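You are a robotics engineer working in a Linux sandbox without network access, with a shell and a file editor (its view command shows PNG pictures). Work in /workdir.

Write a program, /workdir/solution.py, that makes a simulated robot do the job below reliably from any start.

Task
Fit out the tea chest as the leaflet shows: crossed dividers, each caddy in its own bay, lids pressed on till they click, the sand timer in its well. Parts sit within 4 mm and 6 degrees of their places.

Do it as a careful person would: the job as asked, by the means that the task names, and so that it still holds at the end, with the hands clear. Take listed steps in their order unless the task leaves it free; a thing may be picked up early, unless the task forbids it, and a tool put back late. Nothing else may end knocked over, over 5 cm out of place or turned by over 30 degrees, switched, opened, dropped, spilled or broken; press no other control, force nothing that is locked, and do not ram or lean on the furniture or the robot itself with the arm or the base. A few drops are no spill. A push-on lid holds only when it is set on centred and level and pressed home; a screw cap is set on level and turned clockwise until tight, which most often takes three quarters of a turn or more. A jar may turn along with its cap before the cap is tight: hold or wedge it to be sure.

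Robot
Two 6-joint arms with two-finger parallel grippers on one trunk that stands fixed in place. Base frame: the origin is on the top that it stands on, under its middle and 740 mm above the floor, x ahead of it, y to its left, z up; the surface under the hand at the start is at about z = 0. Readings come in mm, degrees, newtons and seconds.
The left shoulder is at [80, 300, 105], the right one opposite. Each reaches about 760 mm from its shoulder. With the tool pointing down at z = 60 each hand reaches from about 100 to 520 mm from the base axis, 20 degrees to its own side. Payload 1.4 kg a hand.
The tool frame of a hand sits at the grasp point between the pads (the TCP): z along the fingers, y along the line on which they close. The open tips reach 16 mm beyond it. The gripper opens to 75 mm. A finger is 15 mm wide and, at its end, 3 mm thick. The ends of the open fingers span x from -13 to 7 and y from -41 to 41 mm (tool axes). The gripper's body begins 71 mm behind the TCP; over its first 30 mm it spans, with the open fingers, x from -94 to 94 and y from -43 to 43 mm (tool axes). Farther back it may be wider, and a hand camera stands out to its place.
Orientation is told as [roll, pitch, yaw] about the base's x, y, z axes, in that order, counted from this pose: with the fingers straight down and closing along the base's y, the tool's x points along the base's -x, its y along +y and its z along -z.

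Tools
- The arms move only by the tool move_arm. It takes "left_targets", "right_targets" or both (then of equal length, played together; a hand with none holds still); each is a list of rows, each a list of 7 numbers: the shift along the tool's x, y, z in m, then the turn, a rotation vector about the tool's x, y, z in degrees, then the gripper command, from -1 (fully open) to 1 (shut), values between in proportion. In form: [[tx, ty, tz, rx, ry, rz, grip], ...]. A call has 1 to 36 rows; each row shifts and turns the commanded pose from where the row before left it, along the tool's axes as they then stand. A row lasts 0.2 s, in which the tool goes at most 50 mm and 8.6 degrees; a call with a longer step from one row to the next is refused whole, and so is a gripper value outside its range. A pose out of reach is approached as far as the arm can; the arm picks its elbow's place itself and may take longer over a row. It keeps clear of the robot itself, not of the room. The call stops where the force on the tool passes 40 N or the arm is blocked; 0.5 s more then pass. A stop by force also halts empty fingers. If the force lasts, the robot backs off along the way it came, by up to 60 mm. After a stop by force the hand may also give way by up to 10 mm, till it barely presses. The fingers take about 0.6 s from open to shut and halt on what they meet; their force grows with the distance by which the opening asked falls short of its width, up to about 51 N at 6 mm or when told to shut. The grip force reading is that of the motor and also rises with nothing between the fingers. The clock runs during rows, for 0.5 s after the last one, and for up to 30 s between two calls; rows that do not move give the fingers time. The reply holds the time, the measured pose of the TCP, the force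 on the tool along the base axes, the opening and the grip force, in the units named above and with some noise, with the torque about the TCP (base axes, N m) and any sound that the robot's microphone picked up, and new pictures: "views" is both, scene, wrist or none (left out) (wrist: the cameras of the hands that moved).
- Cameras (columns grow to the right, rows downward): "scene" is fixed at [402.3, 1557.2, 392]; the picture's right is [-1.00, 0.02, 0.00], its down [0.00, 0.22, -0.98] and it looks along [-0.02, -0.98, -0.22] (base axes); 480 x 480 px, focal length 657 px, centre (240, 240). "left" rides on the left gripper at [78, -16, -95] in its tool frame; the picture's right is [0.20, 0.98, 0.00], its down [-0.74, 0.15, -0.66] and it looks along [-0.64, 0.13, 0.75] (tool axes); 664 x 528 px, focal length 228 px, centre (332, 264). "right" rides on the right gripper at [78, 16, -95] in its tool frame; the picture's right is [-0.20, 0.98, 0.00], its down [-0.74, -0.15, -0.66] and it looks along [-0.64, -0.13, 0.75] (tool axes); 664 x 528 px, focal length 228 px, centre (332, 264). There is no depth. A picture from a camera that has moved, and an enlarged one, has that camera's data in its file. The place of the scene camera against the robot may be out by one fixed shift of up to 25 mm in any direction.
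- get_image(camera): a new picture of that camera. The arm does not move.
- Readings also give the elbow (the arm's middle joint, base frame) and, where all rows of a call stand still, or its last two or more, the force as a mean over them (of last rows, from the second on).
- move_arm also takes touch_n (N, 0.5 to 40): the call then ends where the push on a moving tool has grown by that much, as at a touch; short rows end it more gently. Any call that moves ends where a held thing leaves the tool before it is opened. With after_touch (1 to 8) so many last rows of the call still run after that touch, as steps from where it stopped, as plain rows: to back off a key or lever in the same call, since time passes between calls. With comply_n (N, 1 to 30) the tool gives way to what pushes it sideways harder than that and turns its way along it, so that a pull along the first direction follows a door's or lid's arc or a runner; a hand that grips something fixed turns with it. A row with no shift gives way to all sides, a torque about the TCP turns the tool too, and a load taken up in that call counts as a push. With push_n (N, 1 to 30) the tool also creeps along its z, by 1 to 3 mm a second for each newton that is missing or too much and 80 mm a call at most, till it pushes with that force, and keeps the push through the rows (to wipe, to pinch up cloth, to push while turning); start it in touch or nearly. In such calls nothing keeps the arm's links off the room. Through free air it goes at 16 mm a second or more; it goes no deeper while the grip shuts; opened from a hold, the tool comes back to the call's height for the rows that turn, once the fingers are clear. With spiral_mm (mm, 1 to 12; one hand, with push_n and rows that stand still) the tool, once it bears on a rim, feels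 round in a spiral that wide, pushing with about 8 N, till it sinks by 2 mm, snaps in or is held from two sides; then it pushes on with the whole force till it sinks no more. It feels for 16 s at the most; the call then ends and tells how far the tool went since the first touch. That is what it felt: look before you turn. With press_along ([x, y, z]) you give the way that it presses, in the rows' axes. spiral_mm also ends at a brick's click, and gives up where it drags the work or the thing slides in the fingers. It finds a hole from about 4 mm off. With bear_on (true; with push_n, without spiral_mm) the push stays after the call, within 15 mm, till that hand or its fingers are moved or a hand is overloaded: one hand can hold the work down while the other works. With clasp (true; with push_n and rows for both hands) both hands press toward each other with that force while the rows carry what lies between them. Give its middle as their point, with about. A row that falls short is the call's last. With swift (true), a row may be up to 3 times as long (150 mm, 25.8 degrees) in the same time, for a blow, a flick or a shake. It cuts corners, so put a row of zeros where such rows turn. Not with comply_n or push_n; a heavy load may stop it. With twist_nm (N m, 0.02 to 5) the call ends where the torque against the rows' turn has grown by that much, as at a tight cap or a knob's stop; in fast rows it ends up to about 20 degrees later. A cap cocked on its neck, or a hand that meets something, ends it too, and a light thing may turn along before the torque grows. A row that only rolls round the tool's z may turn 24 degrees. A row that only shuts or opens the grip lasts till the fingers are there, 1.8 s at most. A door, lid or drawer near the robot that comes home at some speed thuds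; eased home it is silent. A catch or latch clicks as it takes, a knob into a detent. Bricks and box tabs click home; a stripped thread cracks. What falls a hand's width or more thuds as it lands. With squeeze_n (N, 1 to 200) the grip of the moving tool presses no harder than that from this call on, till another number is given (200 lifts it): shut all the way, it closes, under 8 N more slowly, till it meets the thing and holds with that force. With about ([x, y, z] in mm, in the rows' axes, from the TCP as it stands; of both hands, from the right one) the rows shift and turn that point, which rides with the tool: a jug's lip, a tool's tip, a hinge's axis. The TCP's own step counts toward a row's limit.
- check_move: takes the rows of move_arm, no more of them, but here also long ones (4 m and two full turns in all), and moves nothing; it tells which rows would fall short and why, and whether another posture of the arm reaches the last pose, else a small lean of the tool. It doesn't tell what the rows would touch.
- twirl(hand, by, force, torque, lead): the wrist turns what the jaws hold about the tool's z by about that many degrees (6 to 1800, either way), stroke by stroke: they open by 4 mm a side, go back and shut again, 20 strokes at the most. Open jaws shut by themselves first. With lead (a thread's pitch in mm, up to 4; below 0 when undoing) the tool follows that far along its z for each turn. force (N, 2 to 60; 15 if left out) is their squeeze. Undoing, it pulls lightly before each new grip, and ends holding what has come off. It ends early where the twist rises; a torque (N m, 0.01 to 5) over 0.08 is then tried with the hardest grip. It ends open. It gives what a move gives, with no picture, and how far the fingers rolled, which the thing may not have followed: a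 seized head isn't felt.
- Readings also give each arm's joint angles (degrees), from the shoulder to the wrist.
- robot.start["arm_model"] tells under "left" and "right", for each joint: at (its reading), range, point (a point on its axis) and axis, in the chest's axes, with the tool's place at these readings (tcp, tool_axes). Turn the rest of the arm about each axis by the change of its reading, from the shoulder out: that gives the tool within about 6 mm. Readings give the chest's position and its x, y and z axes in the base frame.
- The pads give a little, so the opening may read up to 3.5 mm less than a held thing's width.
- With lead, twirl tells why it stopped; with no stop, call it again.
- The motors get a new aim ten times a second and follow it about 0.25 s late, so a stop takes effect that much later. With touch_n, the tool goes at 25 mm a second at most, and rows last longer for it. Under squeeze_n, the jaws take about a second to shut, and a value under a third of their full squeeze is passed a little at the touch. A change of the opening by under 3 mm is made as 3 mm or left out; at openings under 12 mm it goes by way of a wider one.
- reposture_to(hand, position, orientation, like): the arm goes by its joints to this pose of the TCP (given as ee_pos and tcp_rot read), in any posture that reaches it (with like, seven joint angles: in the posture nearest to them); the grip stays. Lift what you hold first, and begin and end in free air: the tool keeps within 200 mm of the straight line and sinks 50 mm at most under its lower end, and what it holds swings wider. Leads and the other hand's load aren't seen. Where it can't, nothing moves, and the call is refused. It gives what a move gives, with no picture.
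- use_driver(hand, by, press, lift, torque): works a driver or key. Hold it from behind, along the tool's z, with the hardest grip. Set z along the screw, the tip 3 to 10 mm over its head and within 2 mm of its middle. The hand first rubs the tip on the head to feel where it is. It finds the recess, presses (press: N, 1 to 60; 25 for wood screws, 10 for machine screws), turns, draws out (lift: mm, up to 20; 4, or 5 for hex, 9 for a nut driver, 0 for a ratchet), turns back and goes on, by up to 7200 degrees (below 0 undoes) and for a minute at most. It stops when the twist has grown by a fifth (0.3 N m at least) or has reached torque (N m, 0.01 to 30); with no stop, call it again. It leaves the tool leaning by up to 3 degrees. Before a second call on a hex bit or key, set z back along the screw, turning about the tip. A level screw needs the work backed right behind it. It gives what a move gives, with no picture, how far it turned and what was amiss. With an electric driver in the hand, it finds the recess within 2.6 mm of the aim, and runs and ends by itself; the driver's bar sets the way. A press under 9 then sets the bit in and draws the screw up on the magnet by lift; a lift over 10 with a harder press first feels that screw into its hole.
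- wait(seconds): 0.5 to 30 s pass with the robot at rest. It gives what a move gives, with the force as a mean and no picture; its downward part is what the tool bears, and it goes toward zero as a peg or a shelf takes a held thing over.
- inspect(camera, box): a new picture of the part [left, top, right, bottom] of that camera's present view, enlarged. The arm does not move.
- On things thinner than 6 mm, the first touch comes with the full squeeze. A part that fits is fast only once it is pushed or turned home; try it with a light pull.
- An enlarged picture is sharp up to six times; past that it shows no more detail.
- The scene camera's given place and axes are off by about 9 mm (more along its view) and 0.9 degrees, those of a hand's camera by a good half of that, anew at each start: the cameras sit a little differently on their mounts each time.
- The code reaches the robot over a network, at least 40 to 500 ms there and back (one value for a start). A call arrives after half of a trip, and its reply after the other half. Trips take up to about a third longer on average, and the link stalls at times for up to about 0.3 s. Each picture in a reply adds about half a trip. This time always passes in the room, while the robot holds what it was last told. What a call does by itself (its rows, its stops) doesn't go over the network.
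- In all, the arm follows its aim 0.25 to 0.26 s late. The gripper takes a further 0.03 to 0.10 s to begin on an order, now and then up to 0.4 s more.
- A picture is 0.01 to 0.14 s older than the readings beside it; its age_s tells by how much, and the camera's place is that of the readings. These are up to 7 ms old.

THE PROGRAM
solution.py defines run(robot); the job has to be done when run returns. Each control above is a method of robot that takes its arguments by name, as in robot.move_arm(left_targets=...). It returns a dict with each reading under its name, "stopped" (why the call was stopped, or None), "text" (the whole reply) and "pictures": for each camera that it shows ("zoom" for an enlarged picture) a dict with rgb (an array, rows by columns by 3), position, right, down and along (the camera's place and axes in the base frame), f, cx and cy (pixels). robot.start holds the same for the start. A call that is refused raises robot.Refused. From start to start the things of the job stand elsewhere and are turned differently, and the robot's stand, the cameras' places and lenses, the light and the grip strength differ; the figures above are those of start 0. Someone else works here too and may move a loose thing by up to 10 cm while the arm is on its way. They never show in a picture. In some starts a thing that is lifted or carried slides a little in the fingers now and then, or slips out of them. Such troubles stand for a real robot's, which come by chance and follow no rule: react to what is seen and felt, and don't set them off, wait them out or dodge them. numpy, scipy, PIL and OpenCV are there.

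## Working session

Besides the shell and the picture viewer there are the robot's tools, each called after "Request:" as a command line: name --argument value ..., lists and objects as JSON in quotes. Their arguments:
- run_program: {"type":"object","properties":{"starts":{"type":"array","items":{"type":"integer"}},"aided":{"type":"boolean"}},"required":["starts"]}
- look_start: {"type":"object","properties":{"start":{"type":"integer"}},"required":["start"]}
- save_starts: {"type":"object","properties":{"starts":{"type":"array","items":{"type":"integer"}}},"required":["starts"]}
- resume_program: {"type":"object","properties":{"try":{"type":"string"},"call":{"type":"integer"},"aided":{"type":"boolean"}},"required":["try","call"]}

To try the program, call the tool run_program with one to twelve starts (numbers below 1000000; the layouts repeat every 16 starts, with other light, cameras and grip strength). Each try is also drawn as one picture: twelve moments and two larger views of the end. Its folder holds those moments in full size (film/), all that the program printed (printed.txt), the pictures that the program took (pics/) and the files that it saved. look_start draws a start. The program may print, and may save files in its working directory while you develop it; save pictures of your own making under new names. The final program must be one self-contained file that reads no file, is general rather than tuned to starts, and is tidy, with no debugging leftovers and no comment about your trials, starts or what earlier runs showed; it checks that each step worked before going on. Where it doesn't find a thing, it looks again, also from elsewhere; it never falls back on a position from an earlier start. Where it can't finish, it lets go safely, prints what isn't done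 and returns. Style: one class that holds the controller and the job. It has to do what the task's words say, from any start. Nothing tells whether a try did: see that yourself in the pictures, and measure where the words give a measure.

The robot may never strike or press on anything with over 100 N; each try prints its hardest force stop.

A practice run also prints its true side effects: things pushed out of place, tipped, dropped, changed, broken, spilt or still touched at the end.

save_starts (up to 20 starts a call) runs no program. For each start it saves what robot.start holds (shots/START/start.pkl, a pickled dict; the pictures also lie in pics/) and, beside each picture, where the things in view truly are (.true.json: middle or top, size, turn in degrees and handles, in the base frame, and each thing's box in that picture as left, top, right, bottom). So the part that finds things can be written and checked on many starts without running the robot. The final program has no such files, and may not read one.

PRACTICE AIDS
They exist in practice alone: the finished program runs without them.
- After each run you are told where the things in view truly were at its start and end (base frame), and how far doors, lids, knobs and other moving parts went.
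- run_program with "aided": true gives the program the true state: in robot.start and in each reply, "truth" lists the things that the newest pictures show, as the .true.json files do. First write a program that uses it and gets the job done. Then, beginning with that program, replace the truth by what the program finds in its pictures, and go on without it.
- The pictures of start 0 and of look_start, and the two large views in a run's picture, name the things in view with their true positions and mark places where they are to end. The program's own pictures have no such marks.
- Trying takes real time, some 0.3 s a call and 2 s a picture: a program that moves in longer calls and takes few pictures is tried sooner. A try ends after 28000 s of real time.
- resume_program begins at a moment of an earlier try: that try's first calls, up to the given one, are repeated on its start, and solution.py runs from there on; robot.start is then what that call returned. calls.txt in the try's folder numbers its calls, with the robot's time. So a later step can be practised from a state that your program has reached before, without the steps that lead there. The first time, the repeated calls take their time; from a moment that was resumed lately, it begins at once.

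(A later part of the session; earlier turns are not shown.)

```bash
cd /workdir && wc -l src/*.py dev.py && cat src/d_fitter.py
```

```text
  124 src/a_geometry.py
  208 src/b_shapes.py
  249 src/c_vision.py
  754 src/d_fitter.py
   65 dev.py
 1400 total
# ---------------------------------------------------------------------------- the job

JOINT_RANGE = np.array([[-140, -85, 22, -86, -86, -116], [140, 115, 170, 86, 86, 116]])
JOINT_LAG = np.array([0.05, 0.25, 0.1, 0.45, 0.4, 0.35])
LOOKOUT = np.array([0.0, -30, 100, 85, 0, 0])
# Rows: the joints' offsets, their sag per metre of lever, their play; the foot's and the tool's place.
USUAL_ERRORS = np.array([[0] * 6, [0] * 6, [-0.1, -0.04, -0.02, -0.02, -0.07, -0.04], [0] * 6, [0] * 6])
ERROR_SPREAD = np.array([[1, 1, 1, 4, 2.5, 2.5], [0.01, 2, 2, 2, 2, 2], [0.1] * 6,
                         [20, 20, 20, 0.5, 0.5, 0.01], [2, 2, 2, 0.3, 0.3, 0.3]])
LABEL_SPAN = 119
CAMERA_DOUBT = (0.3, 0.3, 0.3, 0.08, 0.08, 0.08)


def handling(width, point, depth, headings, symmetry, slants=(), **facts):
    """How a kind of part is taken: at which of its points, how deep along the fingers and from
    how many sides. Slants are further pairs of the hand's tilt and roll that reach farther."""
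    slants = np.array([(tilt, 0) for tilt in (0, 8, 15, 22, 30, 37, 44, 50)] + list(slants))
    index, around = grid(range(len(slants)), np.arange(headings) * 360 / headings)
    tilt, roll = slants[index].T
    grasps = turn(Z, around) @ shift(*point) @ turn(Y, -tilt) @ turn(Z, roll) @ DOWN @ shift(z=-depth)
    return SimpleNamespace(width=width, point=point, grasps=grasps, tilt=tilt, roll=roll, around=around,
                           headings=headings, turns=turn(Z, np.arange(symmetry) * 360 / symmetry), **facts)


# gap: the opening on the way to the part; rise: how deep it goes into its seat;
# steepest: the hand's greatest tilt for seating it.
HANDLING = {
    **dict.fromkeys(DIVIDERS, handling(6, (18, 0, 28), 8, 2, 2, gap=32, squeeze=50, rise=43, steepest=50)),
    **dict.fromkeys(CADDIES, handling(50, (0, 0, 66), 8, 24, 1, gap=75, squeeze=30, rise=43, steepest=44)),
    **dict.fromkeys(LIDS, handling(16, (0, 0, 21.5), 10, 24, 24, gap=40, squeeze=40, rise=7, steepest=30,
                                   slants=[(tilt, side * roll) for side in (-1, 1) for tilt, roll in
                                           ((54, 20), (57, 29), (60, 36), (63, 42), (66, 48))])),
    "sand timer": handling(28, (0, 0, 72), 8, 24, 24, gap=55, squeeze=20, rise=25, steepest=37,
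                           slants=[(56, 0), (62, 0)]),
}
SEATS = {  # in the leaflet's order: what carries each part, and where
    **{name: ("chest", shift(z=CHEST_FLOOR) @ turn(Z, yaw)) for name, yaw in zip(DIVIDERS, (0, 90))},
    **{name: ("chest", shift(x * BAY, y * BAY, CHEST_FLOOR))
       for name, (x, y) in zip(CADDIES, ((-1, 1), (1, 1), (-1, -1), (1, -1)))},
    **{name: (caddy, shift(z=67)) for name, caddy in zip(LIDS, CADDIES)},
    "sand timer": ("chest", shift(WELL_X, 0, CHEST_FLOOR)),
}


class Setback(Exception):
    """A step did not work out."""


class Missing(Setback):
    """A thing is not where it was thought to be."""

    def __init__(self, name):
        super().__init__(f"the {name} is not where it was")
        self.name = name


def make_arm(start, name):
    inward = 1 if name == "right" else -1
    mount = shift(79, 16 * inward, -95)
    mount[:3, :3] = Rotation.from_matrix([[-0.203 * inward, -0.7384, -0.6432],
                                          [0.9792, -0.153 * inward, -0.1332 * inward],
                                          [0, -0.6568, 0.754]]).as_matrix()
    arm = SimpleNamespace(name=name, inward=inward, mount=mount, errors=USUAL_ERRORS, gap=75.0,
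                          foot=shift(*start["chest position"]) @ shift(60, -300 * inward),
                          way=np.zeros(6), gains=None, views=[])
    arm.home = arm.aim = arm.joints = read_joints(arm, start)
    return arm


def read_joints(arm, reply):
    pose = shift(*reply[f"{arm.name}_ee_pos"])
    pose[:3, :3] = Rotation.from_euler("xyz", reply[f"{arm.name}_tcp_rot"], degrees=True).as_matrix()
    return joints_for(inv(arm.foot) @ pose @ DOWN)


def tool_at(arm, joints, way=0.0):
    """Where the tool truly is at these readings, after the joints last turned that way."""
    offsets, sag, play, foot, tool = arm.errors
    true_joints = joints + offsets + sag * levers(joints) + play * way
    return arm.foot @ to_pose(foot) @ link_poses(true_joints)[-1] @ to_pose(tool)


def joints_at(arm, tool):
    """The inverse of tool_at."""
    offsets, sag, _, foot, own = arm.errors
    joints = joints_for(inv(arm.foot @ to_pose(foot)) @ tool @ inv(to_pose(own))) - offsets
    return joints - sag * levers(joints - sag * levers(joints))


def room(joints):
    """How far the joints are from the ends of their ranges."""
    return np.minimum(joints - JOINT_RANGE[0], JOINT_RANGE[1] - joints).min(-1)


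def in_steps(postures, length=35.0, angle=7.0):
    """The way through the postures, in steps of the tool that are about that long at most."""
    steps = []
    for start, end in zip(postures, postures[1:]):
        poses = link_poses(np.linspace(start, end, 11))[-1]
        size = norm(to_step(inv(poses[:-1]) @ poses[1:]).reshape(-1, 2, 3), axis=2) / (length, angle)
        steps += list(np.linspace(start, end, 2 + int(10 * size.max()))[1:])
    return np.array(steps)


def overlooked(cameras, points):
    """How well a hand camera sees points from above, from 0 to 1, if nothing is in between."""
    x, y, z = np.moveaxis(moved(inv(cameras), points), -1, 0)
    aside = norm(points[:, :2] - cameras[..., None, :2, 3], axis=-1) / cameras[..., None, Z, 3]
    return ((abs(x) < 1.1 * z) & (y > -0.95 * z) & (y < -0.2 * z)) * np.clip(2 - aside, 0, 1)


def upright(pose):
    return shift(*pose[:3, 3]) @ turn(Z, heading(pose))


class TeaChestFitter:
    """Does the job with the arm that is nearer to the chest."""

    def __init__(self, robot):
        self.robot, self.reply = robot, robot.start
        self.arms = [make_arm(robot.start, name) for name in ("left", "right")]
        self.shapes, self.places = dict(SHAPES, wall=WALL), {}
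        self.load = self.hold = None
        self.carriers, self.done = {}, set()
        self.clicked = False
        self.random = np.random.default_rng(0)

    # ------------------------------------------------------------------------ moving

    def tool(self):
        return tool_at(self.arm, self.arm.joints, self.arm.way)

    def send(self, aims, **options):
        """Plays one row for each aim of the joints. Tells whether all of them ran."""
        arm = self.arm
        for first in range(0, len(aims), 36):
            part = np.vstack([arm.aim, *aims[first:first + 36]])
            poses = link_poses(part)[-1]
            steps = to_step(inv(poses[:-1]) @ poses[1:]) / (1000, 1000, 1000, 1, 1, 1)
            rows = [[*step, 1 - float(arm.gap) / 37.5] for step in steps.tolist()]
            self.reply = self.robot.move_arm(**{f"{arm.name}_targets": rows}, **options)
            self.clicked |= any(word in str(self.reply.get("heard")) for word in ("snap", "click"))
            for change in np.diff(part, axis=0):
                arm.way = np.clip(arm.way + change / JOINT_LAG, -1, 1)
            arm.joints = read_joints(arm, self.reply)
            arm.aim = arm.joints + JOINT_LAG * arm.way
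            if not self.reply["stopped"] and "push_n" not in options:
                arm.aim += 0.35 * (part[-1] - arm.aim)
            if self.reply["stopped"]:
                return False
        return True

    def swing(self, *postures):
        if not self.send([*in_steps([self.arm.aim, *postures]), postures[-1]]):
            if self.load:
                self.set_gap(0)
                self.check_grip()
            raise Setback("the arm was stopped on its way")

    def glide(self, tool, pace=15.0, **options):
        """Moves the tool straight to the pose, with the aim ahead by what friction holds back."""
        arm, start = self.arm, self.tool()
        step = to_step(inv(start) @ tool)
        count = 1 + int(max(norm(step[:3]) / pace, norm(step[3:]) / 5))
        path = joints_at(arm, start @ to_pose(np.linspace(0 * step, step, count + 1)))
        way, aims = arm.way, []
        for before, after in zip(path, path[1:]):
            way = np.clip(way + (after - before) / 0.15, -1, 1)
            aims.append(after + (JOINT_LAG - arm.errors[2]) * way)
        return self.send(aims + aims[-1:], **options)

    def set_gap(self, gap, **options):
        """Opens or shuts the fingers and gives the opening that they reach."""
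        self.arm.gap = gap
        self.send([self.arm.aim] * 3, **options)
        return self.opening()

    def opening(self):
        return self.reply[f"{self.arm.name}_opening"]

    def push(self, force, tools):
        """Bears straight down with that force while the tool goes through the poses."""
        arm, tool = self.arm, self.tool()
        aims = arm.aim + joints_at(arm, np.array(tools)) - joints_at(arm, tool)
        self.send(aims, push_n=force, press_along=(-tool[Z, :3]).tolist())

    def lift(self, height):
        self.glide(shift(z=height) @ self.tool(), pace=7)

    def clearance(self, joints, opening, spared=()):
        """The gaps that the fingers and the rest of the arm keep from all that is known."""
        arm = self.arm
        tool = tool_at(arm, joints)
        links = link_poses(joints + arm.errors[0])
        foot = tool @ inv(links[-1])
        balls = [(tool, [(x, y, -85, 28) for x in (-72, -44, -16) for y in (-25, 25)]
                  + [(-44, 0, -130, 34), (-44, 0, -166, 36), (20, 0, -115, 14), (52, 0, -115, 18),
                     (87, 18 * arm.inward, -108, 19)]),
                 (foot @ links[3], [(0, 0, 0, 38), (35, 0, -65, 40), (70, 0, -65, 40)]),
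                 (foot @ links[2], [(0, 0, z, 35) for z in range(0, 250, 50)])]
        middles = np.concatenate([moved(pose, np.array(rows)[:, :3]) for pose, rows in balls], -2)
        radii = np.array([row[3] for _, rows in balls for row in rows])
        points = np.concatenate([middles, moved(tool, finger_points(opening))], -2)
        gaps = self.gaps(points, spared)
        return gaps[..., len(radii):].min(-1), (gaps[..., :len(radii)] - radii).min(-1)

    def gaps(self, points, spared=(), table=True):
        gaps = [distance(self.shapes[name], pose, points, cap=80.0)
                for name, pose in self.places.items() if name not in spared]
        return np.min(gaps + [points[..., Z]] * table, axis=0)

    # ------------------------------------------------------------------------ looking

    def snap(self):
        return self.robot.get_image(camera=self.arm.name)["pictures"][self.arm.name]

    def look(self, picture=None):
        arm = self.arm
        view = make_view(picture or self.snap(), arm.gains)
        view.joints, view.way = arm.joints, arm.way
        view.hand = hand_shape(self.reply[f"{arm.name}_opening"])
        view.camera = self.tool() @ arm.mount
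        return view

    def look_at(self, *parts, margin=15.0):
        """An enlarged view of some things (name and pose each)."""
        whole = SimpleNamespace(**{**vars(self.arm.views[0]), "camera": self.tool() @ self.arm.mount})
        points = np.vstack([moved(pose, self.shapes[name].corners) for name, pose in parts])
        pixels = pixels_of(whole, np.vstack([points + step for step in margin * np.r_[np.eye(3), -np.eye(3)]]))
        low, high = np.clip([pixels.min(0), pixels.max(0)], 0, whole.size)
        half = whole.size * max(*(high - low) / whole.size, 0.25) / 2
        middle = np.clip((low + high) / 2, half, whole.size - half)
        box = [round(value) for value in (*middle - half, *middle + half)]
        return self.look(self.robot.inspect(camera=self.arm.name, box=box)["pictures"]["zoom"])

    def screens(self, view, name):
        """All that may hide the named thing."""
        tool = view.camera @ inv(self.arm.mount)
        poses = {**self.places, self.load: tool @ self.hold} if self.load else self.places
        return [(view.hand, tool)] + [(self.shapes[other], pose) for other, pose in poses.items()
                                      if other not in (name, "wall")]

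    def fit(self, view, name, pose, pivot, spread):
        """Matches the thing in the picture. The result's merit counts both edges and colours."""
        shape, screens = self.shapes[name], self.screens(view, name)
        found = match(view, shape, pose, pivot, spread, screens)
        if not found:
            return SimpleNamespace(pose=pose, quality=0.0, merit=0.0, share=0.0, colour=0.0)
        found.colour = colour_scores(view, shape, found.pose, np.zeros((1, 3)), screens)[0][0]
        found.merit = found.quality * found.colour ** 0.5 * min(1, found.share / 0.6)
        return found

    def guesses(self, view, name, spot, depths=(0,)):
        """The likeliest poses of the thing near a spot, going by colour. Depths are relative."""
        shape, screens = self.shapes[name], self.screens(view, name)
        ray = np.append(spot, 0) - view.camera[:3, 3]
        shifts = table_shifts(0.5 * shape.radius, 1.5 * shape.band)
        shifts = np.vstack([shifts + depth * ray for depth in depths])
        results = []
        for yaw in range(0, 360, 360 if shape.drums else 15):
            pose = shift(*spot) @ turn(Z, yaw)
            scores, share = colour_scores(view, shape, pose, shifts, screens)
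            results.append((scores.max() * min(1, share / 0.6), shift(*shifts[scores.argmax()]) @ pose))
        return [pose for score, pose in sorted(results, key=lambda result: -result[0])[:4] if score > 0.2]

    def vacant(self, name, spot):
        """Whether the thing could stand there, given what is known to stand elsewhere."""
        return (self.gaps(np.array([[*spot, 10.0]]), [name])[0] > 5
                and norm(spot - self.arm.foot[:2, 3]) < 880)

    def find(self, name, views):
        """Looks for the thing all over the pictures and notes its place. Tells whether it is there."""
        shape = self.shapes[name]
        spots = [(view, spot) for view in views for spot in blobs(view, shape) if self.vacant(name, spot)
                 and in_sight(view, np.array([[*spot, shape.height]]), self.screens(view, name))[0]]
        spots.sort(key=lambda pair: norm(pair[0].camera[:2, 3] - pair[1]))
        tried, results = [], []
        for view, spot in spots:
            if sum(norm(spot - other) < shape.radius for other in tried) < 3:
                tried.append(spot)
                results += [self.fit(view, name, pose, pose, (3, 3, 1, 0.3, 0.3, 0.01 if shape.drums else 4))
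                            for pose in self.guesses(view, name, spot)]
        for found in results:
            scores, shares = zip(*[colour_scores(view, shape, found.pose, table_shifts(4, 2),
                                                 self.screens(view, name)) for view in views])
            weights = np.square(shares)
< truncated lines 295-455 >
        tool, postures = tool_at(self.arm, joints), [joints]
        pivot = shift(*tool[:3, 3]) @ turn(Z, joints[0])
        tip, back = grid(np.arange(0, 40, 2), np.arange(0, 100, 5))
        for rise in range(15, 200, 15):
            if self.lowest(tool_at(self.arm, postures[-1])) > 118:
                break
            options = joints_at(self.arm, pivot @ shift(-back, 0, rise) @ turn(Y, -tip) @ inv(pivot) @ tool)
            postures.append(options[np.argmin(tip + back - 100 * np.minimum(room(options), 0))])
        return postures

    def travel(self, joints):
        """Goes up, across and down to the posture, drawing the arm in as far as the way needs."""
        up, down = self.way_up(self.arm.aim), self.way_up(joints)[::-1]
        routes = []
        for fold in (0, 0.15, 0.3, 0.5, 0.75, 1):
            route = [end + fold * (LOOKOUT - end) * (0, 1, 1, 1, 1, 0) for end in (up[-1], down[0])]
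            steps = in_steps([up[-1], *route, down[0]])
            gaps = np.minimum(np.minimum(*self.clearance(steps, self.arm.gap)),
                              self.lowest(tool_at(self.arm, steps)) - 90)
            routes.append((np.maximum(25 - gaps, 0).max() + 3 * fold, route))
        self.swing(*up[1:], *min(routes, key=lambda pair: pair[0])[1], *down)

    # ------------------------------------------------------------------------ planning

    def strain(self, tools, gap, spared):
        """How awkward tool poses are for the arm; over 100 where they cannot be taken."""
        joints = joints_at(self.arm, tools)
        free = room(joints)
        costs = 0.01 * abs(joints[..., 5]) + 0.03 * abs(joints[..., 4]) + 0.2 * np.maximum(10 - free, 0)
        costs[free < 0] += 1000
        if (free >= 0).any():
            fingers, body = self.clearance(joints[free >= 0], gap, spared)
            costs[free >= 0] += (np.maximum(5 - fingers, 0) + 0.2 * np.maximum(25 - body, 0)
                                 + 100 * ((fingers < -1) | (body < 4)))
        return costs

    def pick_strain(self, name, pose):
        kind = HANDLING[name]
        tools = pose @ kind.grasps
        stages = np.array([tools @ shift(z=-35), tools, shift(z=16) @ tools])
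        return self.strain(stages, kind.gap, [name]).max(0) + 0.08 * abs(kind.tilt - 15) + 0.2 * abs(kind.roll)

    def put_strain(self, name, tools):
        kind = HANDLING[name]
        return self.strain(np.array([tools, shift(z=kind.rise + 16) @ tools]), kind.width + 3, [name]).max(0)

    def seat_strain(self, name):
        """The strain of seating the part, for each of its grasps."""
        kind, (base, seat) = HANDLING[name], SEATS[name]
        costs = self.put_strain(name, self.places[base] @ seat @ kind.grasps) + 100 * (kind.tilt > kind.steepest)
        costs = costs.reshape(-1, len(kind.turns), kind.headings // len(kind.turns))
        return np.broadcast_to(costs.min(1, keepdims=True), costs.shape).ravel()

    def resting_place(self):
        """A free place on the table for the load, from which it can be taken again and seated."""
        name, foot = self.load, self.arm.foot[:3, 3] * (1, 1, 0)
        kind, (base, seat) = HANDLING[name], SEATS[name]
        spots = table_shifts(640, 20) + foot
        spots = spots[(spots[:, :2] @ self.table[:, :2].T + self.table[:, 2] < 0).all(1)]
        free = self.gaps(spots + (0, 0, 10), table=False)
        costs = (0.4 * (80 - free) + 0.015 * norm(spots - self.tool()[:3, 3], axis=1)
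                 + 0.03 * abs(norm(spots - foot, axis=1) - 380))
        order = np.argsort(costs + 1000 * (free < 45))
        poses = shift(*spots[order].T)[:, None] @ turn(Z, np.arange(0, 360, 15))
        order = order[(room(joints_at(self.arm, poses @ inv(self.hold))) > 5).any(1)][:60:3]
        poses = shift(*spots[order].T)[:, None] @ turn(Z, np.arange(0, 360, 15))
        goal = self.places[base] @ seat
        twist = heading(poses) - bearing(poses[..., :3, 3] - foot) - heading(goal) + bearing(goal[:3, 3] - foot)
        costs = (costs[order, None] + self.put_strain(name, poses @ inv(self.hold))
                 + 0.04 * abs(wrapped(twist * len(kind.turns))) / len(kind.turns)).ravel()
        seating = self.seat_strain(name)
        poses = poses.reshape(-1, 4, 4)
        best = min(np.argsort(costs)[:20], key=lambda index: 2 * costs[index] + min(
            50, (self.pick_strain(name, poses[index]) + seating).min()))
        self.note('rest', poses[best][:2, 3], costs[best])
        return poses[best]

    # ------------------------------------------------------------------------ handling

    def set_place(self, name, pose):
        """Notes a thing's pose; what it carries goes along."""
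        change = pose @ inv(self.places[name])
        self.places[name] = pose
        for rider, carrier in self.carriers.items():
            if carrier == name:
                self.set_place(rider, change @ self.places[rider])

    def locate(self, name, doubt, view=None):
        """Measures anew a thing that is about where it is thought to be."""
        pose, shape = self.places[name], self.shapes[name]
        view = view or self.look_at((name, pose), margin=6 + 3 * doubt)
        spread = (doubt, doubt, 0.6 * doubt, 0.4, 0.4, 0.01 if shape.drums else 0.4 * doubt)
        found = self.fit(view, name, pose, pose @ shift(z=shape.height), spread)
        if found.quality < 0.6:
            return False
        top = found.pose @ shift(z=shape.height)
        self.set_place(name, upright(top) @ shift(z=-shape.height))
        return True

    def confirm(self, name, doubt, view=None):
        if not self.locate(name, doubt, view) and not self.locate(name, 2 * doubt + 2):
            raise Missing(name)

    def check_grip(self):
        if abs(self.opening() - HANDLING[self.load].width - 0.5) > 4.5:
            raise Missing(self.load)

    def measure_hold(self, doubt, view=None):
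        """Measures how the load sits in the fingers."""
        self.check_grip()
        tool, name = self.tool(), self.load
        for doubt in (doubt, 5):
            view = view or self.look_at((name, tool @ self.hold))
            found = self.fit(view, name, tool @ self.hold, tool @ shift(z=8),
                             (doubt, 0.3 * doubt, doubt, 0.5 * doubt, 2 * doubt, 0.4 * doubt))
            if found.quality > 0.65:
                self.hold = inv(tool) @ found.pose
                return
            view = None
        raise Setback(f"the {name} is not seen in the fingers")

    def visit(self, name, grasp):
        """Looks at the part from above the way to that grasp."""
        self.travel(self.way_up(joints_at(self.arm, self.places[name] @ grasp @ shift(z=-35)))[-1])
        self.confirm(self.carriers.get(name, name), 4)

    def read_label(self, name):
        """Turns a caddy's pose so that its label is at the front. Tells whether that is certain."""
        kind, votes, sides = HANDLING[name], np.zeros(360), []
        costs = self.pick_strain(name, self.places[name]) + 0.2 * abs(kind.tilt - 37)
        for _ in range(4):
            index = np.argmin(costs - 0.3 * np.min([np.minimum(abs(wrapped(kind.around - side)), 100)
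                                                    for side in sides] or [0], axis=0))
            sides.append(kind.around[index])
            self.visit(name, kind.grasps[index])
            view = self.look_at((name, self.places[name]))
            self.confirm(name, 1.5, view)
            votes += label_votes(view, self.places[name], self.screens(view, name))
            scores = ndimage.uniform_filter1d(votes, LABEL_SPAN, mode="wrap") * LABEL_SPAN
            likely = wrapped(np.flatnonzero(scores > scores.max() - 2) - scores.argmax())
            self.note('label', scores.max(), np.ptp(likely), self.err(name, self.places[name] @ turn(Z, scores.argmax() + likely.mean() + 90)))
            if np.ptp(likely) < 10:
                break
        self.places[name] = self.places[name] @ turn(Z, scores.argmax() + likely.mean() + 90)
        return np.ptp(likely) < 10

    def pick(self, name, grasp):
        kind = HANDLING[name]
        self.arm.gap = kind.gap
        self.travel(joints_at(self.arm, self.places[name] @ grasp @ shift(z=-35)))
        self.confirm(self.carriers.get(name, name), 2.5)
        self.glide(self.places[name] @ grasp @ shift(z=-28))
        self.confirm(name, 1.5)
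        self.glide(self.places[name] @ grasp @ shift(z=-3), pace=5, touch_n=6)
        self.confirm(name, 1)
        self.glide(self.places[name] @ grasp, pace=5, touch_n=6)
        miss = to_step(inv(self.places[name] @ grasp) @ self.tool())
        if norm(miss[:3]) > 5:
            raise Setback(f"the fingers do not get round the {name}")
        self.set_gap(0, squeeze_n=kind.squeeze)
        self.note('closed', self.opening(), miss)
        self.load, self.hold = name, inv(self.tool()) @ self.places.pop(name)
        self.hold[Y, 3] -= moved(self.hold, [kind.point])[0, Y]
        self.check_grip()
        self.lift(16 + (kind.rise if self.carriers.pop(name, None) == SEATS[name][0] else 0))
        self.measure_hold(1.5)

    def release(self):
        """Opens the fingers just enough and draws them back."""
        name, self.load = self.load, None
        self.places[name] = upright(self.tool() @ self.hold)
        self.set_gap(min(75, self.opening() + (6 if name in CADDIES else 14)))
        self.glide(shift(z=15) @ self.tool() @ shift(z=-20), pace=7)

    def set_down(self):
        """Stands the load on a free part of the table."""
        pose = self.resting_place()
        self.travel(joints_at(self.arm, shift(z=15) @ pose @ inv(self.hold)))
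        self.measure_hold(1.5)
        self.glide(shift(z=8) @ pose @ inv(self.hold))
        self.glide(shift(z=-12) @ pose @ inv(self.hold), pace=2.5, touch_n=4)
        self.release()

    def insert(self):
        """Lowers the load into its seat, feeling for it in small circles."""
        name = self.load
        kind, (base, seat) = HANDLING[name], SEATS[name]
        seats = seat @ kind.turns
        seat = seats[self.put_strain(name, self.places[base] @ seats @ inv(self.hold)).argmin()]

        def above(height, aside=np.eye(4)):
            return self.places[base] @ seat @ shift(z=height) @ aside @ inv(self.hold)

        def height():
            self.check_grip()
            return (inv(self.places[base] @ seat) @ self.tool() @ self.hold)[Z, 3]

        def wiggle(force, radius):
            angle = 1.3 * np.arange(8) + self.random.uniform(0, 6.3)
            radii = radius * np.array([0, 0, 1, 1, 1, 1, 1, 0])
            self.push(force, above(height(), shift(radii * np.cos(angle), radii * np.sin(angle))
                                   @ turn(Z, 0.8 * radii * np.sin(0.6 * angle))))
            self.note('  wiggle', force, to_step(inv(self.places[base] @ seat) @ self.tool() @ self.hold))

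        self.travel(joints_at(self.arm, above(kind.rise + 16)))
        self.confirm(base, 3)
        for _ in range(5):
            self.measure_hold(1.5)
            self.glide(above(kind.rise + 8))
            view = self.look_at((name, self.tool() @ self.hold), (name, self.places[base] @ seat), margin=22)
            self.measure_hold(0.8, view)
            self.confirm(base, 1.2, view)
            self.glide(above(kind.rise + 4.5))
            self.glide(above(kind.rise + 2))
            for radius in (0.6, 0.7, 0.8, 1.0, 1.3):
                wiggle(2.5, radius)
                if height() < max(kind.rise - 7, 4):
                    self.glide(above(-3), pace=3, touch_n=5)
                    for force in (3, 5, 7):
                        if height() > 3:
                            wiggle(force, 0.6)
                    break
            self.note('down', to_step(inv(self.places[base] @ seat) @ self.tool() @ self.hold))
            if height() < 4.5 and (name not in LIDS or self.press_home()):
                return
            self.lift(kind.rise + 16 - height())
        raise Setback(f"the {name} does not go in")

    def press_home(self):
        """Presses the held lid on, ever harder, till it clicks."""
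        for force in (12, 20, 26, 30):
            self.push(force, [self.tool()] * 7)
            if self.clicked:
                break
        self.note('pressed', force, self.clicked)
        self.lift(force / 4)
        return self.clicked

    def sits(self, name):
        """Whether the part is seen to be in its seat."""
        base, seat = SEATS[name]
        view = self.look_at((name, self.places[name]), (base, self.places[base]))
        self.confirm(base, 2, view)
        self.confirm(name, 2, view)
        misses = to_step(inv(self.places[base] @ seat @ HANDLING[name].turns) @ self.places[name])
        miss = misses[abs(misses[:, 5]).argmin()]
        self.note('sits', name, miss)
        return norm(miss[:2]) < 7 and abs(miss[Z]) < 3 and (len(misses) > 2 or abs(miss[5]) < 4)

    def carry(self, name):
        """Takes the part to its seat or, where one grasp cannot do that, to a handier place."""
        kind, place = HANDLING[name], self.places[name]
        if len(kind.turns) > 2:
            self.places[name] = shift(*place[:3, 3]) @ turn(Z, bearing(place[:3, 3] - self.arm.foot[:3, 3]))
        self.arm.gap = 75
        known = True
        if name in CADDIES:
            known = self.read_label(name)
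        else:
            self.visit(name, kind.grasps[self.pick_strain(name, self.places[name]).argmin()])
        picking = self.pick_strain(name, self.places[name])
        both = picking + self.seat_strain(name)
        direct = known and both.min() < 100
        index = (both if direct else picking).argmin()
        self.note('plan', name, direct, picking.min(), both.min(), kind.tilt[index], kind.roll[index])
        if picking.min() >= 100:
            raise Setback(f"the {name} is out of reach")
        self.pick(name, kind.grasps[index])
        self.clicked = False
        if not direct:
            self.set_down()
            return
        self.insert()
        self.release()
        self.carriers[name] = SEATS[name][0]
        if self.sits(name):
            self.done.add(name)

    def recover(self, trouble):
        self.note('TROUBLE', repr(trouble))
        near = self.tool()[:3, 3]
        if isinstance(trouble, Missing):
            if trouble.name == self.load:
                self.load = None
                self.set_gap(75)
            else:
                near = self.places.pop(trouble.name)[:3, 3]
            self.carriers.pop(trouble.name, None)
            self.hunt([trouble.name], [], near)
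        else:
            raise trouble

    def run(self):
        self.survey()
        for name in SEATS:
            for _ in range(6):
                if name not in self.done:
                    try:
                        self.carry(name)
                    except Setback as trouble:
                        self.recover(trouble)
        self.travel(LOOKOUT)


def run(robot):
    TeaChestFitter(robot).run()
```

```bash
cd /workdir && cat src/a_geometry.py src/b_shapes.py
```

```text
"""Fits out the tea chest: crossed dividers, four caddies, their lids and the sand timer.

Lengths are in mm and angles in degrees. A pose is a 4 x 4 matrix; most helpers also take
stacks of poses. Things are found by matching their known shapes to the hand cameras' pictures.
"""
from itertools import product
from types import SimpleNamespace

import cv2
import numpy as np
from numpy.linalg import inv, norm
from scipy import ndimage
from scipy.optimize import least_squares
from scipy.spatial import ConvexHull
from scipy.spatial.transform import Rotation

# ---------------------------------------------------------------------------- poses

X, Y, Z = range(3)
DOWN = np.diag([-1.0, 1.0, -1.0, 1.0])


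def shift(x=0.0, y=0.0, z=0.0):
    offset = np.stack(np.broadcast_arrays(x, y, z), -1)
    pose = np.tile(np.eye(4), offset.shape[:-1] + (1, 1))
    pose[..., :3, 3] = offset
    return pose


def turn(axis, angle):
    angle = np.radians(angle)
    pose = np.tile(np.eye(4), np.shape(angle) + (1, 1))
    i, j = (axis + 1) % 3, (axis + 2) % 3
    pose[..., i, i] = pose[..., j, j] = np.cos(angle)
    pose[..., j, i], pose[..., i, j] = np.sin(angle), -np.sin(angle)
    return pose


def to_pose(step):
    """The pose of a shift and a rotation vector."""
    step = np.array(step, float)
    pose = shift(step[..., 0], step[..., 1], step[..., 2])
    spin = Rotation.from_rotvec(step[..., 3:].reshape(-1, 3), degrees=True)
    pose[..., :3, :3] = spin.as_matrix().reshape(step.shape[:-1] + (3, 3))
    return pose


def to_step(pose):
    spin = Rotation.from_matrix(pose[..., :3, :3]).as_rotvec(degrees=True)
    return np.concatenate([pose[..., :3, 3], spin], -1)


def moved(pose, points):
    """Points (n x 3) carried by a pose, or by each pose of a stack."""
    return np.asarray(points) @ np.swapaxes(pose[..., :3, :3], -1, -2) + pose[..., None, :3, 3]


def wrapped(angle):
    return (angle + 180) % 360 - 180


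def bearing(vector):
    return np.degrees(np.arctan2(vector[..., Y], vector[..., X]))


def heading(pose):
    return bearing(pose[..., :3, X])


def lean(pose):
    return np.degrees(np.arccos(np.clip(pose[..., Z, Z], -1, 1)))


def grid(*axes):
    return [values.ravel() for values in np.meshgrid(*axes, indexing="ij")]


# ---------------------------------------------------------------------------- the arms

SHOULDER, UPPER_ARM, FOREARM, ELBOW_CRANK, WRIST = 20.0, 264.0, 252.24, 13.76, 74.0
TCP_OFFSET = np.array([44.0, 0.0, 166.3])
JOINT_AXES = (Z, Y, Y, Y, X, Z)


def link_poses(joints):
    """The poses of the six links and of the tool, in the frame of the arm's foot."""
    q = np.moveaxis(np.asarray(joints, float), -1, 0)
    poses = [turn(Z, q[0])]
    for link in (shift(x=SHOULDER) @ turn(Y, q[1]),
                 shift(z=UPPER_ARM) @ turn(Y, q[2] - ELBOW_CRANK),
                 shift(z=FOREARM) @ turn(Y, q[3] + ELBOW_CRANK - 180),
                 shift(z=-WRIST) @ turn(X, q[4]),
                 turn(Z, q[5]),
                 DOWN @ shift(*TCP_OFFSET)):
        poses.append(poses[-1] @ link)
    return poses


def joints_for(tool):
    """The inverse of link_poses; the elbow is straight where the pose is too far away."""
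    wrist = tool[..., :3, 3] - tool[..., :3, :3] @ TCP_OFFSET
    swing = bearing(wrist)
    rest = turn(Z, -swing) @ tool @ DOWN
    pitch = np.arctan2(rest[..., X, Z], rest[..., Z, Z])
    side = -np.arcsin(np.clip(rest[..., Y, Z], -1, 1))
    roll = np.arctan2(rest[..., Y, X], rest[..., Y, Y])
    out = norm(wrist[..., :2], axis=-1) - SHOULDER + WRIST * np.sin(pitch)
    up = wrist[..., Z] + WRIST * np.cos(pitch)
    cosine = (out ** 2 + up ** 2 - UPPER_ARM ** 2 - FOREARM ** 2) / (2 * UPPER_ARM * FOREARM)
    bend = np.arccos(np.clip(cosine, -1, 1))
    lift = np.arctan2(out, up) - np.arctan2(FOREARM * np.sin(bend), UPPER_ARM + FOREARM * cosine)
    lift, bend, pitch, side, roll = np.degrees([lift, bend, pitch, side, roll])
    bend = bend + ELBOW_CRANK
    return np.stack([swing, lift, bend, pitch + 180 - lift - bend, side, roll], -1)


def levers(joints):
    """The lever (m) of the hand's weight about each joint."""
    links = link_poses(joints)
    middle = moved(links[5], [(0, 0, -50)])[..., 0, :]
    return np.stack([np.cross(link[..., :3, axis], link[..., :3, 3] - middle)[..., Z]
                     for link, axis in zip(links, JOINT_AXES)], -1) / 1000


# ---------------------------------------------------------------------------- shapes
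# A shape is a set of convex, coloured solids and of short edge pieces. An edge piece is a row
# of its middle, its run and a flag that tells if it shows inside the outline too.

def solid(colour, corners):
    corners = np.array(corners, float)
    planes = np.unique(ConvexHull(corners).equations.round(5), axis=0)
    return SimpleNamespace(colour=colour, corners=corners, planes=planes)


def block(colour, xs, ys, zs):
    return solid(colour, list(product(xs, ys, zs)))


def lathe(colour, *profile):
    return solid(colour, np.vstack([ring(r, z, count=24)[:, :3] for r, z in profile]))


def line(*corners, sharp=True, pitch=6.0):
    pieces = []
    for start, end in zip(np.array(corners[:-1], float), np.array(corners[1:], float)):
        count = max(1, round(norm(end - start) / pitch))
        run = (end - start) / count
        pieces += [[*(start + (k + 0.5) * run), *run, sharp] for k in range(count)]
    return np.array(pieces)


def frame(xs, ys, z, **style):
    return line(*[(xs[i], ys[j], z) for i, j in ((0, 0), (1, 0), (1, 1), (0, 1), (0, 0))], **style)


def ring(radius, z, x=0.0, sharp=True, count=48):
    angle = np.arange(count) * 2 * np.pi / count
    run, same = 2 * np.pi * radius / count, np.ones(count)
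    return np.c_[x + radius * np.cos(angle), radius * np.sin(angle), z * same,
                 -run * np.sin(angle), run * np.cos(angle), 0 * same, sharp * same]


def moved_edges(pose, edges):
    return np.c_[moved(pose, edges[:, :3]), edges[:, 3:6] @ pose[:3, :3].T, edges[:, 6]]


def make_shape(solids, edges, drums=(), band=2.0):
    """drums: (radius, foot, top) of round parts; band: how far from the outline colours count."""
    corners = np.vstack([part.corners for part in solids])
    middle = (corners.min(0) + corners.max(0)) / 2
    return SimpleNamespace(solids=solids, edges=np.vstack(edges), drums=drums, band=band,
                           corners=corners, middle=middle, height=corners[:, Z].max(),
                           radius=norm(corners - middle, axis=1).max())


CHEST_FLOOR, CHEST_RIM, WELL_RIM, WELL_X, BAY = 9.0, 52.0, 34.0, 90.0, 29.5


def chest_shape():
    outer, inner, end, groove = 67.0, 56.0, 112.0, 3.5
    full, tall = (-outer, outer), (0, CHEST_RIM)
    plinth = (-outer - 4, end + 4), (-outer - 4, outer + 4)
    solids = [block("mahogany", *plinth, (2.5, 5.5)),
              block("mahogany", (outer, end), full, (0, WELL_RIM))]
    edges = [frame(full, full, CHEST_RIM), ring(14.9, WELL_RIM, x=WELL_X, count=28),
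             frame(*plinth, 2.5, sharp=False, pitch=12), frame(*plinth, 5.5, sharp=False, pitch=12),
             line(*[(x, y, WELL_RIM) for x, y in
                    ((outer, outer), (end, outer), (end, -outer), (outer, -outer))])]
    for side in (-1, 1):
        wall = (side * inner, side * outer)
        solids += [block("mahogany", wall, full, tall), block("mahogany", full, wall, tall)]
        edges += [line((x, side * outer, foot), (x, side * outer, top)) for x, foot, top in
                  ((-outer, 10, CHEST_RIM), (outer, WELL_RIM, CHEST_RIM), (end, 10, WELL_RIM))]
        half_wall = np.vstack([
            line((inner, side * 6, CHEST_RIM), (inner, side * inner, CHEST_RIM)),
            line((inner, side * groove, 20), (inner, side * groove, 48))])
        edges += [moved_edges(turn(Z, angle), half_wall) for angle in (0, 90, 180, 270)]
    return make_shape(solids, edges, band=5.0)


def divider_shape(colour, slot_on_top):
    long, thick, tall, slot = 60.5, (-3.0, 3.0), 43.0, 3.5
    mouth, back = (tall, 0.0) if slot_on_top else (0.0, tall)
    solids = [block(colour, (-long, long), thick, (back, tall / 2))]
    edges = [line((-long, y, back), (long, y, back), pitch=5) for y in thick]
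    for side in (-1, 1):
        near, far = side * slot, side * long
        solids.append(block(colour, (near, far), thick, (0, tall)))
        edges += [line((near, y, tall / 2), (near, y, mouth), (far, y, mouth), (far, y, back),
                       pitch=4) for y in thick]
        edges += [line((far, -2, z), (far, 2, z), pitch=2) for z in (0, tall)]
    return make_shape(solids, edges)


def stand_shape(dividers=()):
    """The stand, with those of the dividers that are still in it."""
    plate = (-45, 45), (-50, 50)
    solids = [block("wood", *plate, (0, 8))]
    edges = [frame(*plate, 8), frame(*plate, 0, sharp=False)]
    for y in (-33.5, -18.5, 18.5, 33.5):
        solids.append(block("wood", (-40, 40), (y - 4, y + 4), (0, 20)))
        edges.append(frame((-40, 40), (y - 4, y + 4), 20, pitch=10))
    for name in dividers:
        solids += [solid(part.colour, moved(IN_STAND[name], part.corners))
                   for part in SHAPES[name].solids]
        edges.append(moved_edges(IN_STAND[name], SHAPES[name].edges))
    return make_shape(solids, edges, band=3.0)


def caddy_shape(colour):
    return make_shape([lathe(colour, (23.1, 0), (25.1, 2), (25.1, 73.5), (24.7, 74))],
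                      [ring(22, 74), ring(24.7, 74), ring(25.1, 2, sharp=False)], [(25.1, 2, 73.5)])


def lid_shape():
    brim, plug = ((25, 7), (25, 9), (18, 11.3), (5, 13)), ((20.3, 0), (21.7, 3), (21.7, 7))
    knob, neck = ((8, 17), (8, 26), (7, 27), (2, 28)), ((5, 10), (5, 18))
    return make_shape([lathe("yellow", *profile) for profile in (brim, plug, knob, neck)],
                      [ring(*brim[1]), ring(*brim[0], sharp=False), ring(*plug[0], sharp=False),
                       ring(*knob[0], count=20), ring(*knob[1], count=20), ring(*knob[2], sharp=False, count=16)],
                      [(8, 17, 26)])


def timer_shape():
    return make_shape([lathe("yellow", (14, 69), (14, 78)), lathe("yellow", (13, 0), (14, 1), (14, 9)),
                       lathe("glass", (13.5, 9), (13.5, 69))],
                      [ring(14, z, sharp=z > 1, count=32) for z in (78, 69, 1)],
                      [(14, 1, 9), (14, 69, 78)])


def leaflet_shape():
    board = [(x, y, z) for x in (-210, 210) for y, z in ((-96, 2), (-94, 0), (45, 265), (47, 264))]
    prop = [(x, y, z) for x in (-170, 170) for y, z in ((-85, 0), (97, 0), (30, 215))]
    return make_shape([solid("paper", board), solid("paper", prop)],
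                      [line(board[0], board[4], board[6], board[2], board[0], pitch=15)], band=6.0)


# Cuts through a finger: the depth, the back edge, the inner and the outer face.
FINGER = np.array([(16, -5.1, 0, 2.8), (-10.9, -27.8, 0.4, 7.6), (-45, -66, 0.4, 21.8), (-68, -97, 0.4, 23)])
FINGER_FRONT = 6.6


def hand_shape(opening):
    """The fingers and the gripper's body, in the tool frame."""
    solids = [block("black", (-94, 4), (-44, 44), (-100, -60)),
              block("black", (-74, -14), (-30, 30), (-200, -100))]
    edges = []
    for side in (-1, 1):
        cuts = [[(x, side * (opening / 2 + y), z) for x in (FINGER_FRONT, back) for y in faces]
                for z, back, *faces in FINGER]
        solids += [solid("black", lower + upper) for lower, upper in zip(cuts, cuts[1:])]
        edges += [line(*[cut[k] for cut in cuts[:count]], sharp=False, pitch=4)
                  for k, count in ((0, 2), (1, 3), (2, 2))]
        edges += [line(cuts[0][0], cuts[0][k], sharp=False, pitch=pitch) for k, pitch in ((1, 1), (2, 3))]
    return make_shape(solids, edges)


def finger_points(opening):
    """Points on the fingers' faces, closest together at the tips."""
    depth, part, face, side = grid((16, 11, 5, -2, -11, -22, -34, -45, -68), (0, 0.3, 0.65, 1),
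                                   (0, 1), (-1, 1))
    back, thick = (np.interp(-depth, -FINGER[:, 0], FINGER[:, column]) for column in (1, 3))
    return np.c_[back + part * (FINGER_FRONT - back), side * (opening / 2 + face * thick), depth]


def robot_shape(idle_side):
    """The camera mast, the arms' feet and the arm that stays folded."""
    mast = [(x - 0.47 * z, y, z) for x in (-12, 30) for y in (-18, 18) for z in (30, 700)]
    solids = [lathe("black", (48, 0), (48, 35), (30, 75)), solid("black", mast)]
    solids += [block("black", (15, 105), (y - 45, y + 45), (0, 140)) for y in (-300, 300)]
    idle = (idle_side * 250, idle_side * 350)
    solids += [block("black", (-110, 110), idle, (100, 400)), block("black", (0, 290), idle, (215, 520))]
    return make_shape(solids, [np.zeros((0, 7))])


COLOURS = ("red", "green", "blue", "yellow")
DIVIDERS = ("pale divider", "dark divider")
CADDIES = tuple(f"{colour} caddy" for colour in COLOURS)
LIDS = tuple(f"lid {number}" for number in range(1, 5))
IN_STAND = {"pale divider": shift(0, 26, 8), "dark divider": shift(0, -26, 8)}
SHAPES = {"chest": chest_shape(), "leaflet": leaflet_shape(), "sand timer": timer_shape(),
          "pale divider": divider_shape("wood", True), "dark divider": divider_shape("walnut", False),
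          **{name: caddy_shape(colour) for name, colour in zip(CADDIES, COLOURS)},
          **dict.fromkeys(LIDS, lid_shape())}
SHAPES["stand"] = stand_shape(DIVIDERS)
WALL = make_shape([block("paper", (-1500, 1500), (120, 900), (0, 900))], [np.zeros((0, 7))])


def cast(shape, eye, rays, grown=0.0):
    """Where rays from the eye enter each solid, in ray lengths; infinite where they miss."""
    entries = []
    for part in shape.solids:
        height = part.planes[:, :3] @ eye + part.planes[:, 3] - grown
        rate = rays @ part.planes[:, :3].T
        crossing = -height / np.where(rate == 0, 1e-12, rate)
        enter = np.where(rate < 0, crossing, 0).max(1)
        leave = np.where(rate >= 0, crossing, np.inf).min(1)
        entries.append(np.where(enter < leave, enter, np.inf))
    return np.array(entries)


def distance(shape, pose, points, cap=60.0):
    """How far points are from a shape at least (capped); below zero inside it."""
    local = moved(inv(pose), points.reshape(-1, 3))
    gaps = np.full(len(local), cap)
    near = ((local > shape.corners.min(0) - cap) & (local < shape.corners.max(0) + cap)).all(1)
    close = local[near].T
    gaps[near] = np.min([(part.planes[:, :3] @ close + part.planes[:, 3:]).max(0)
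                         for part in shape.solids], axis=0, initial=cap)
    return gaps.reshape(points.shape[:-1])
```

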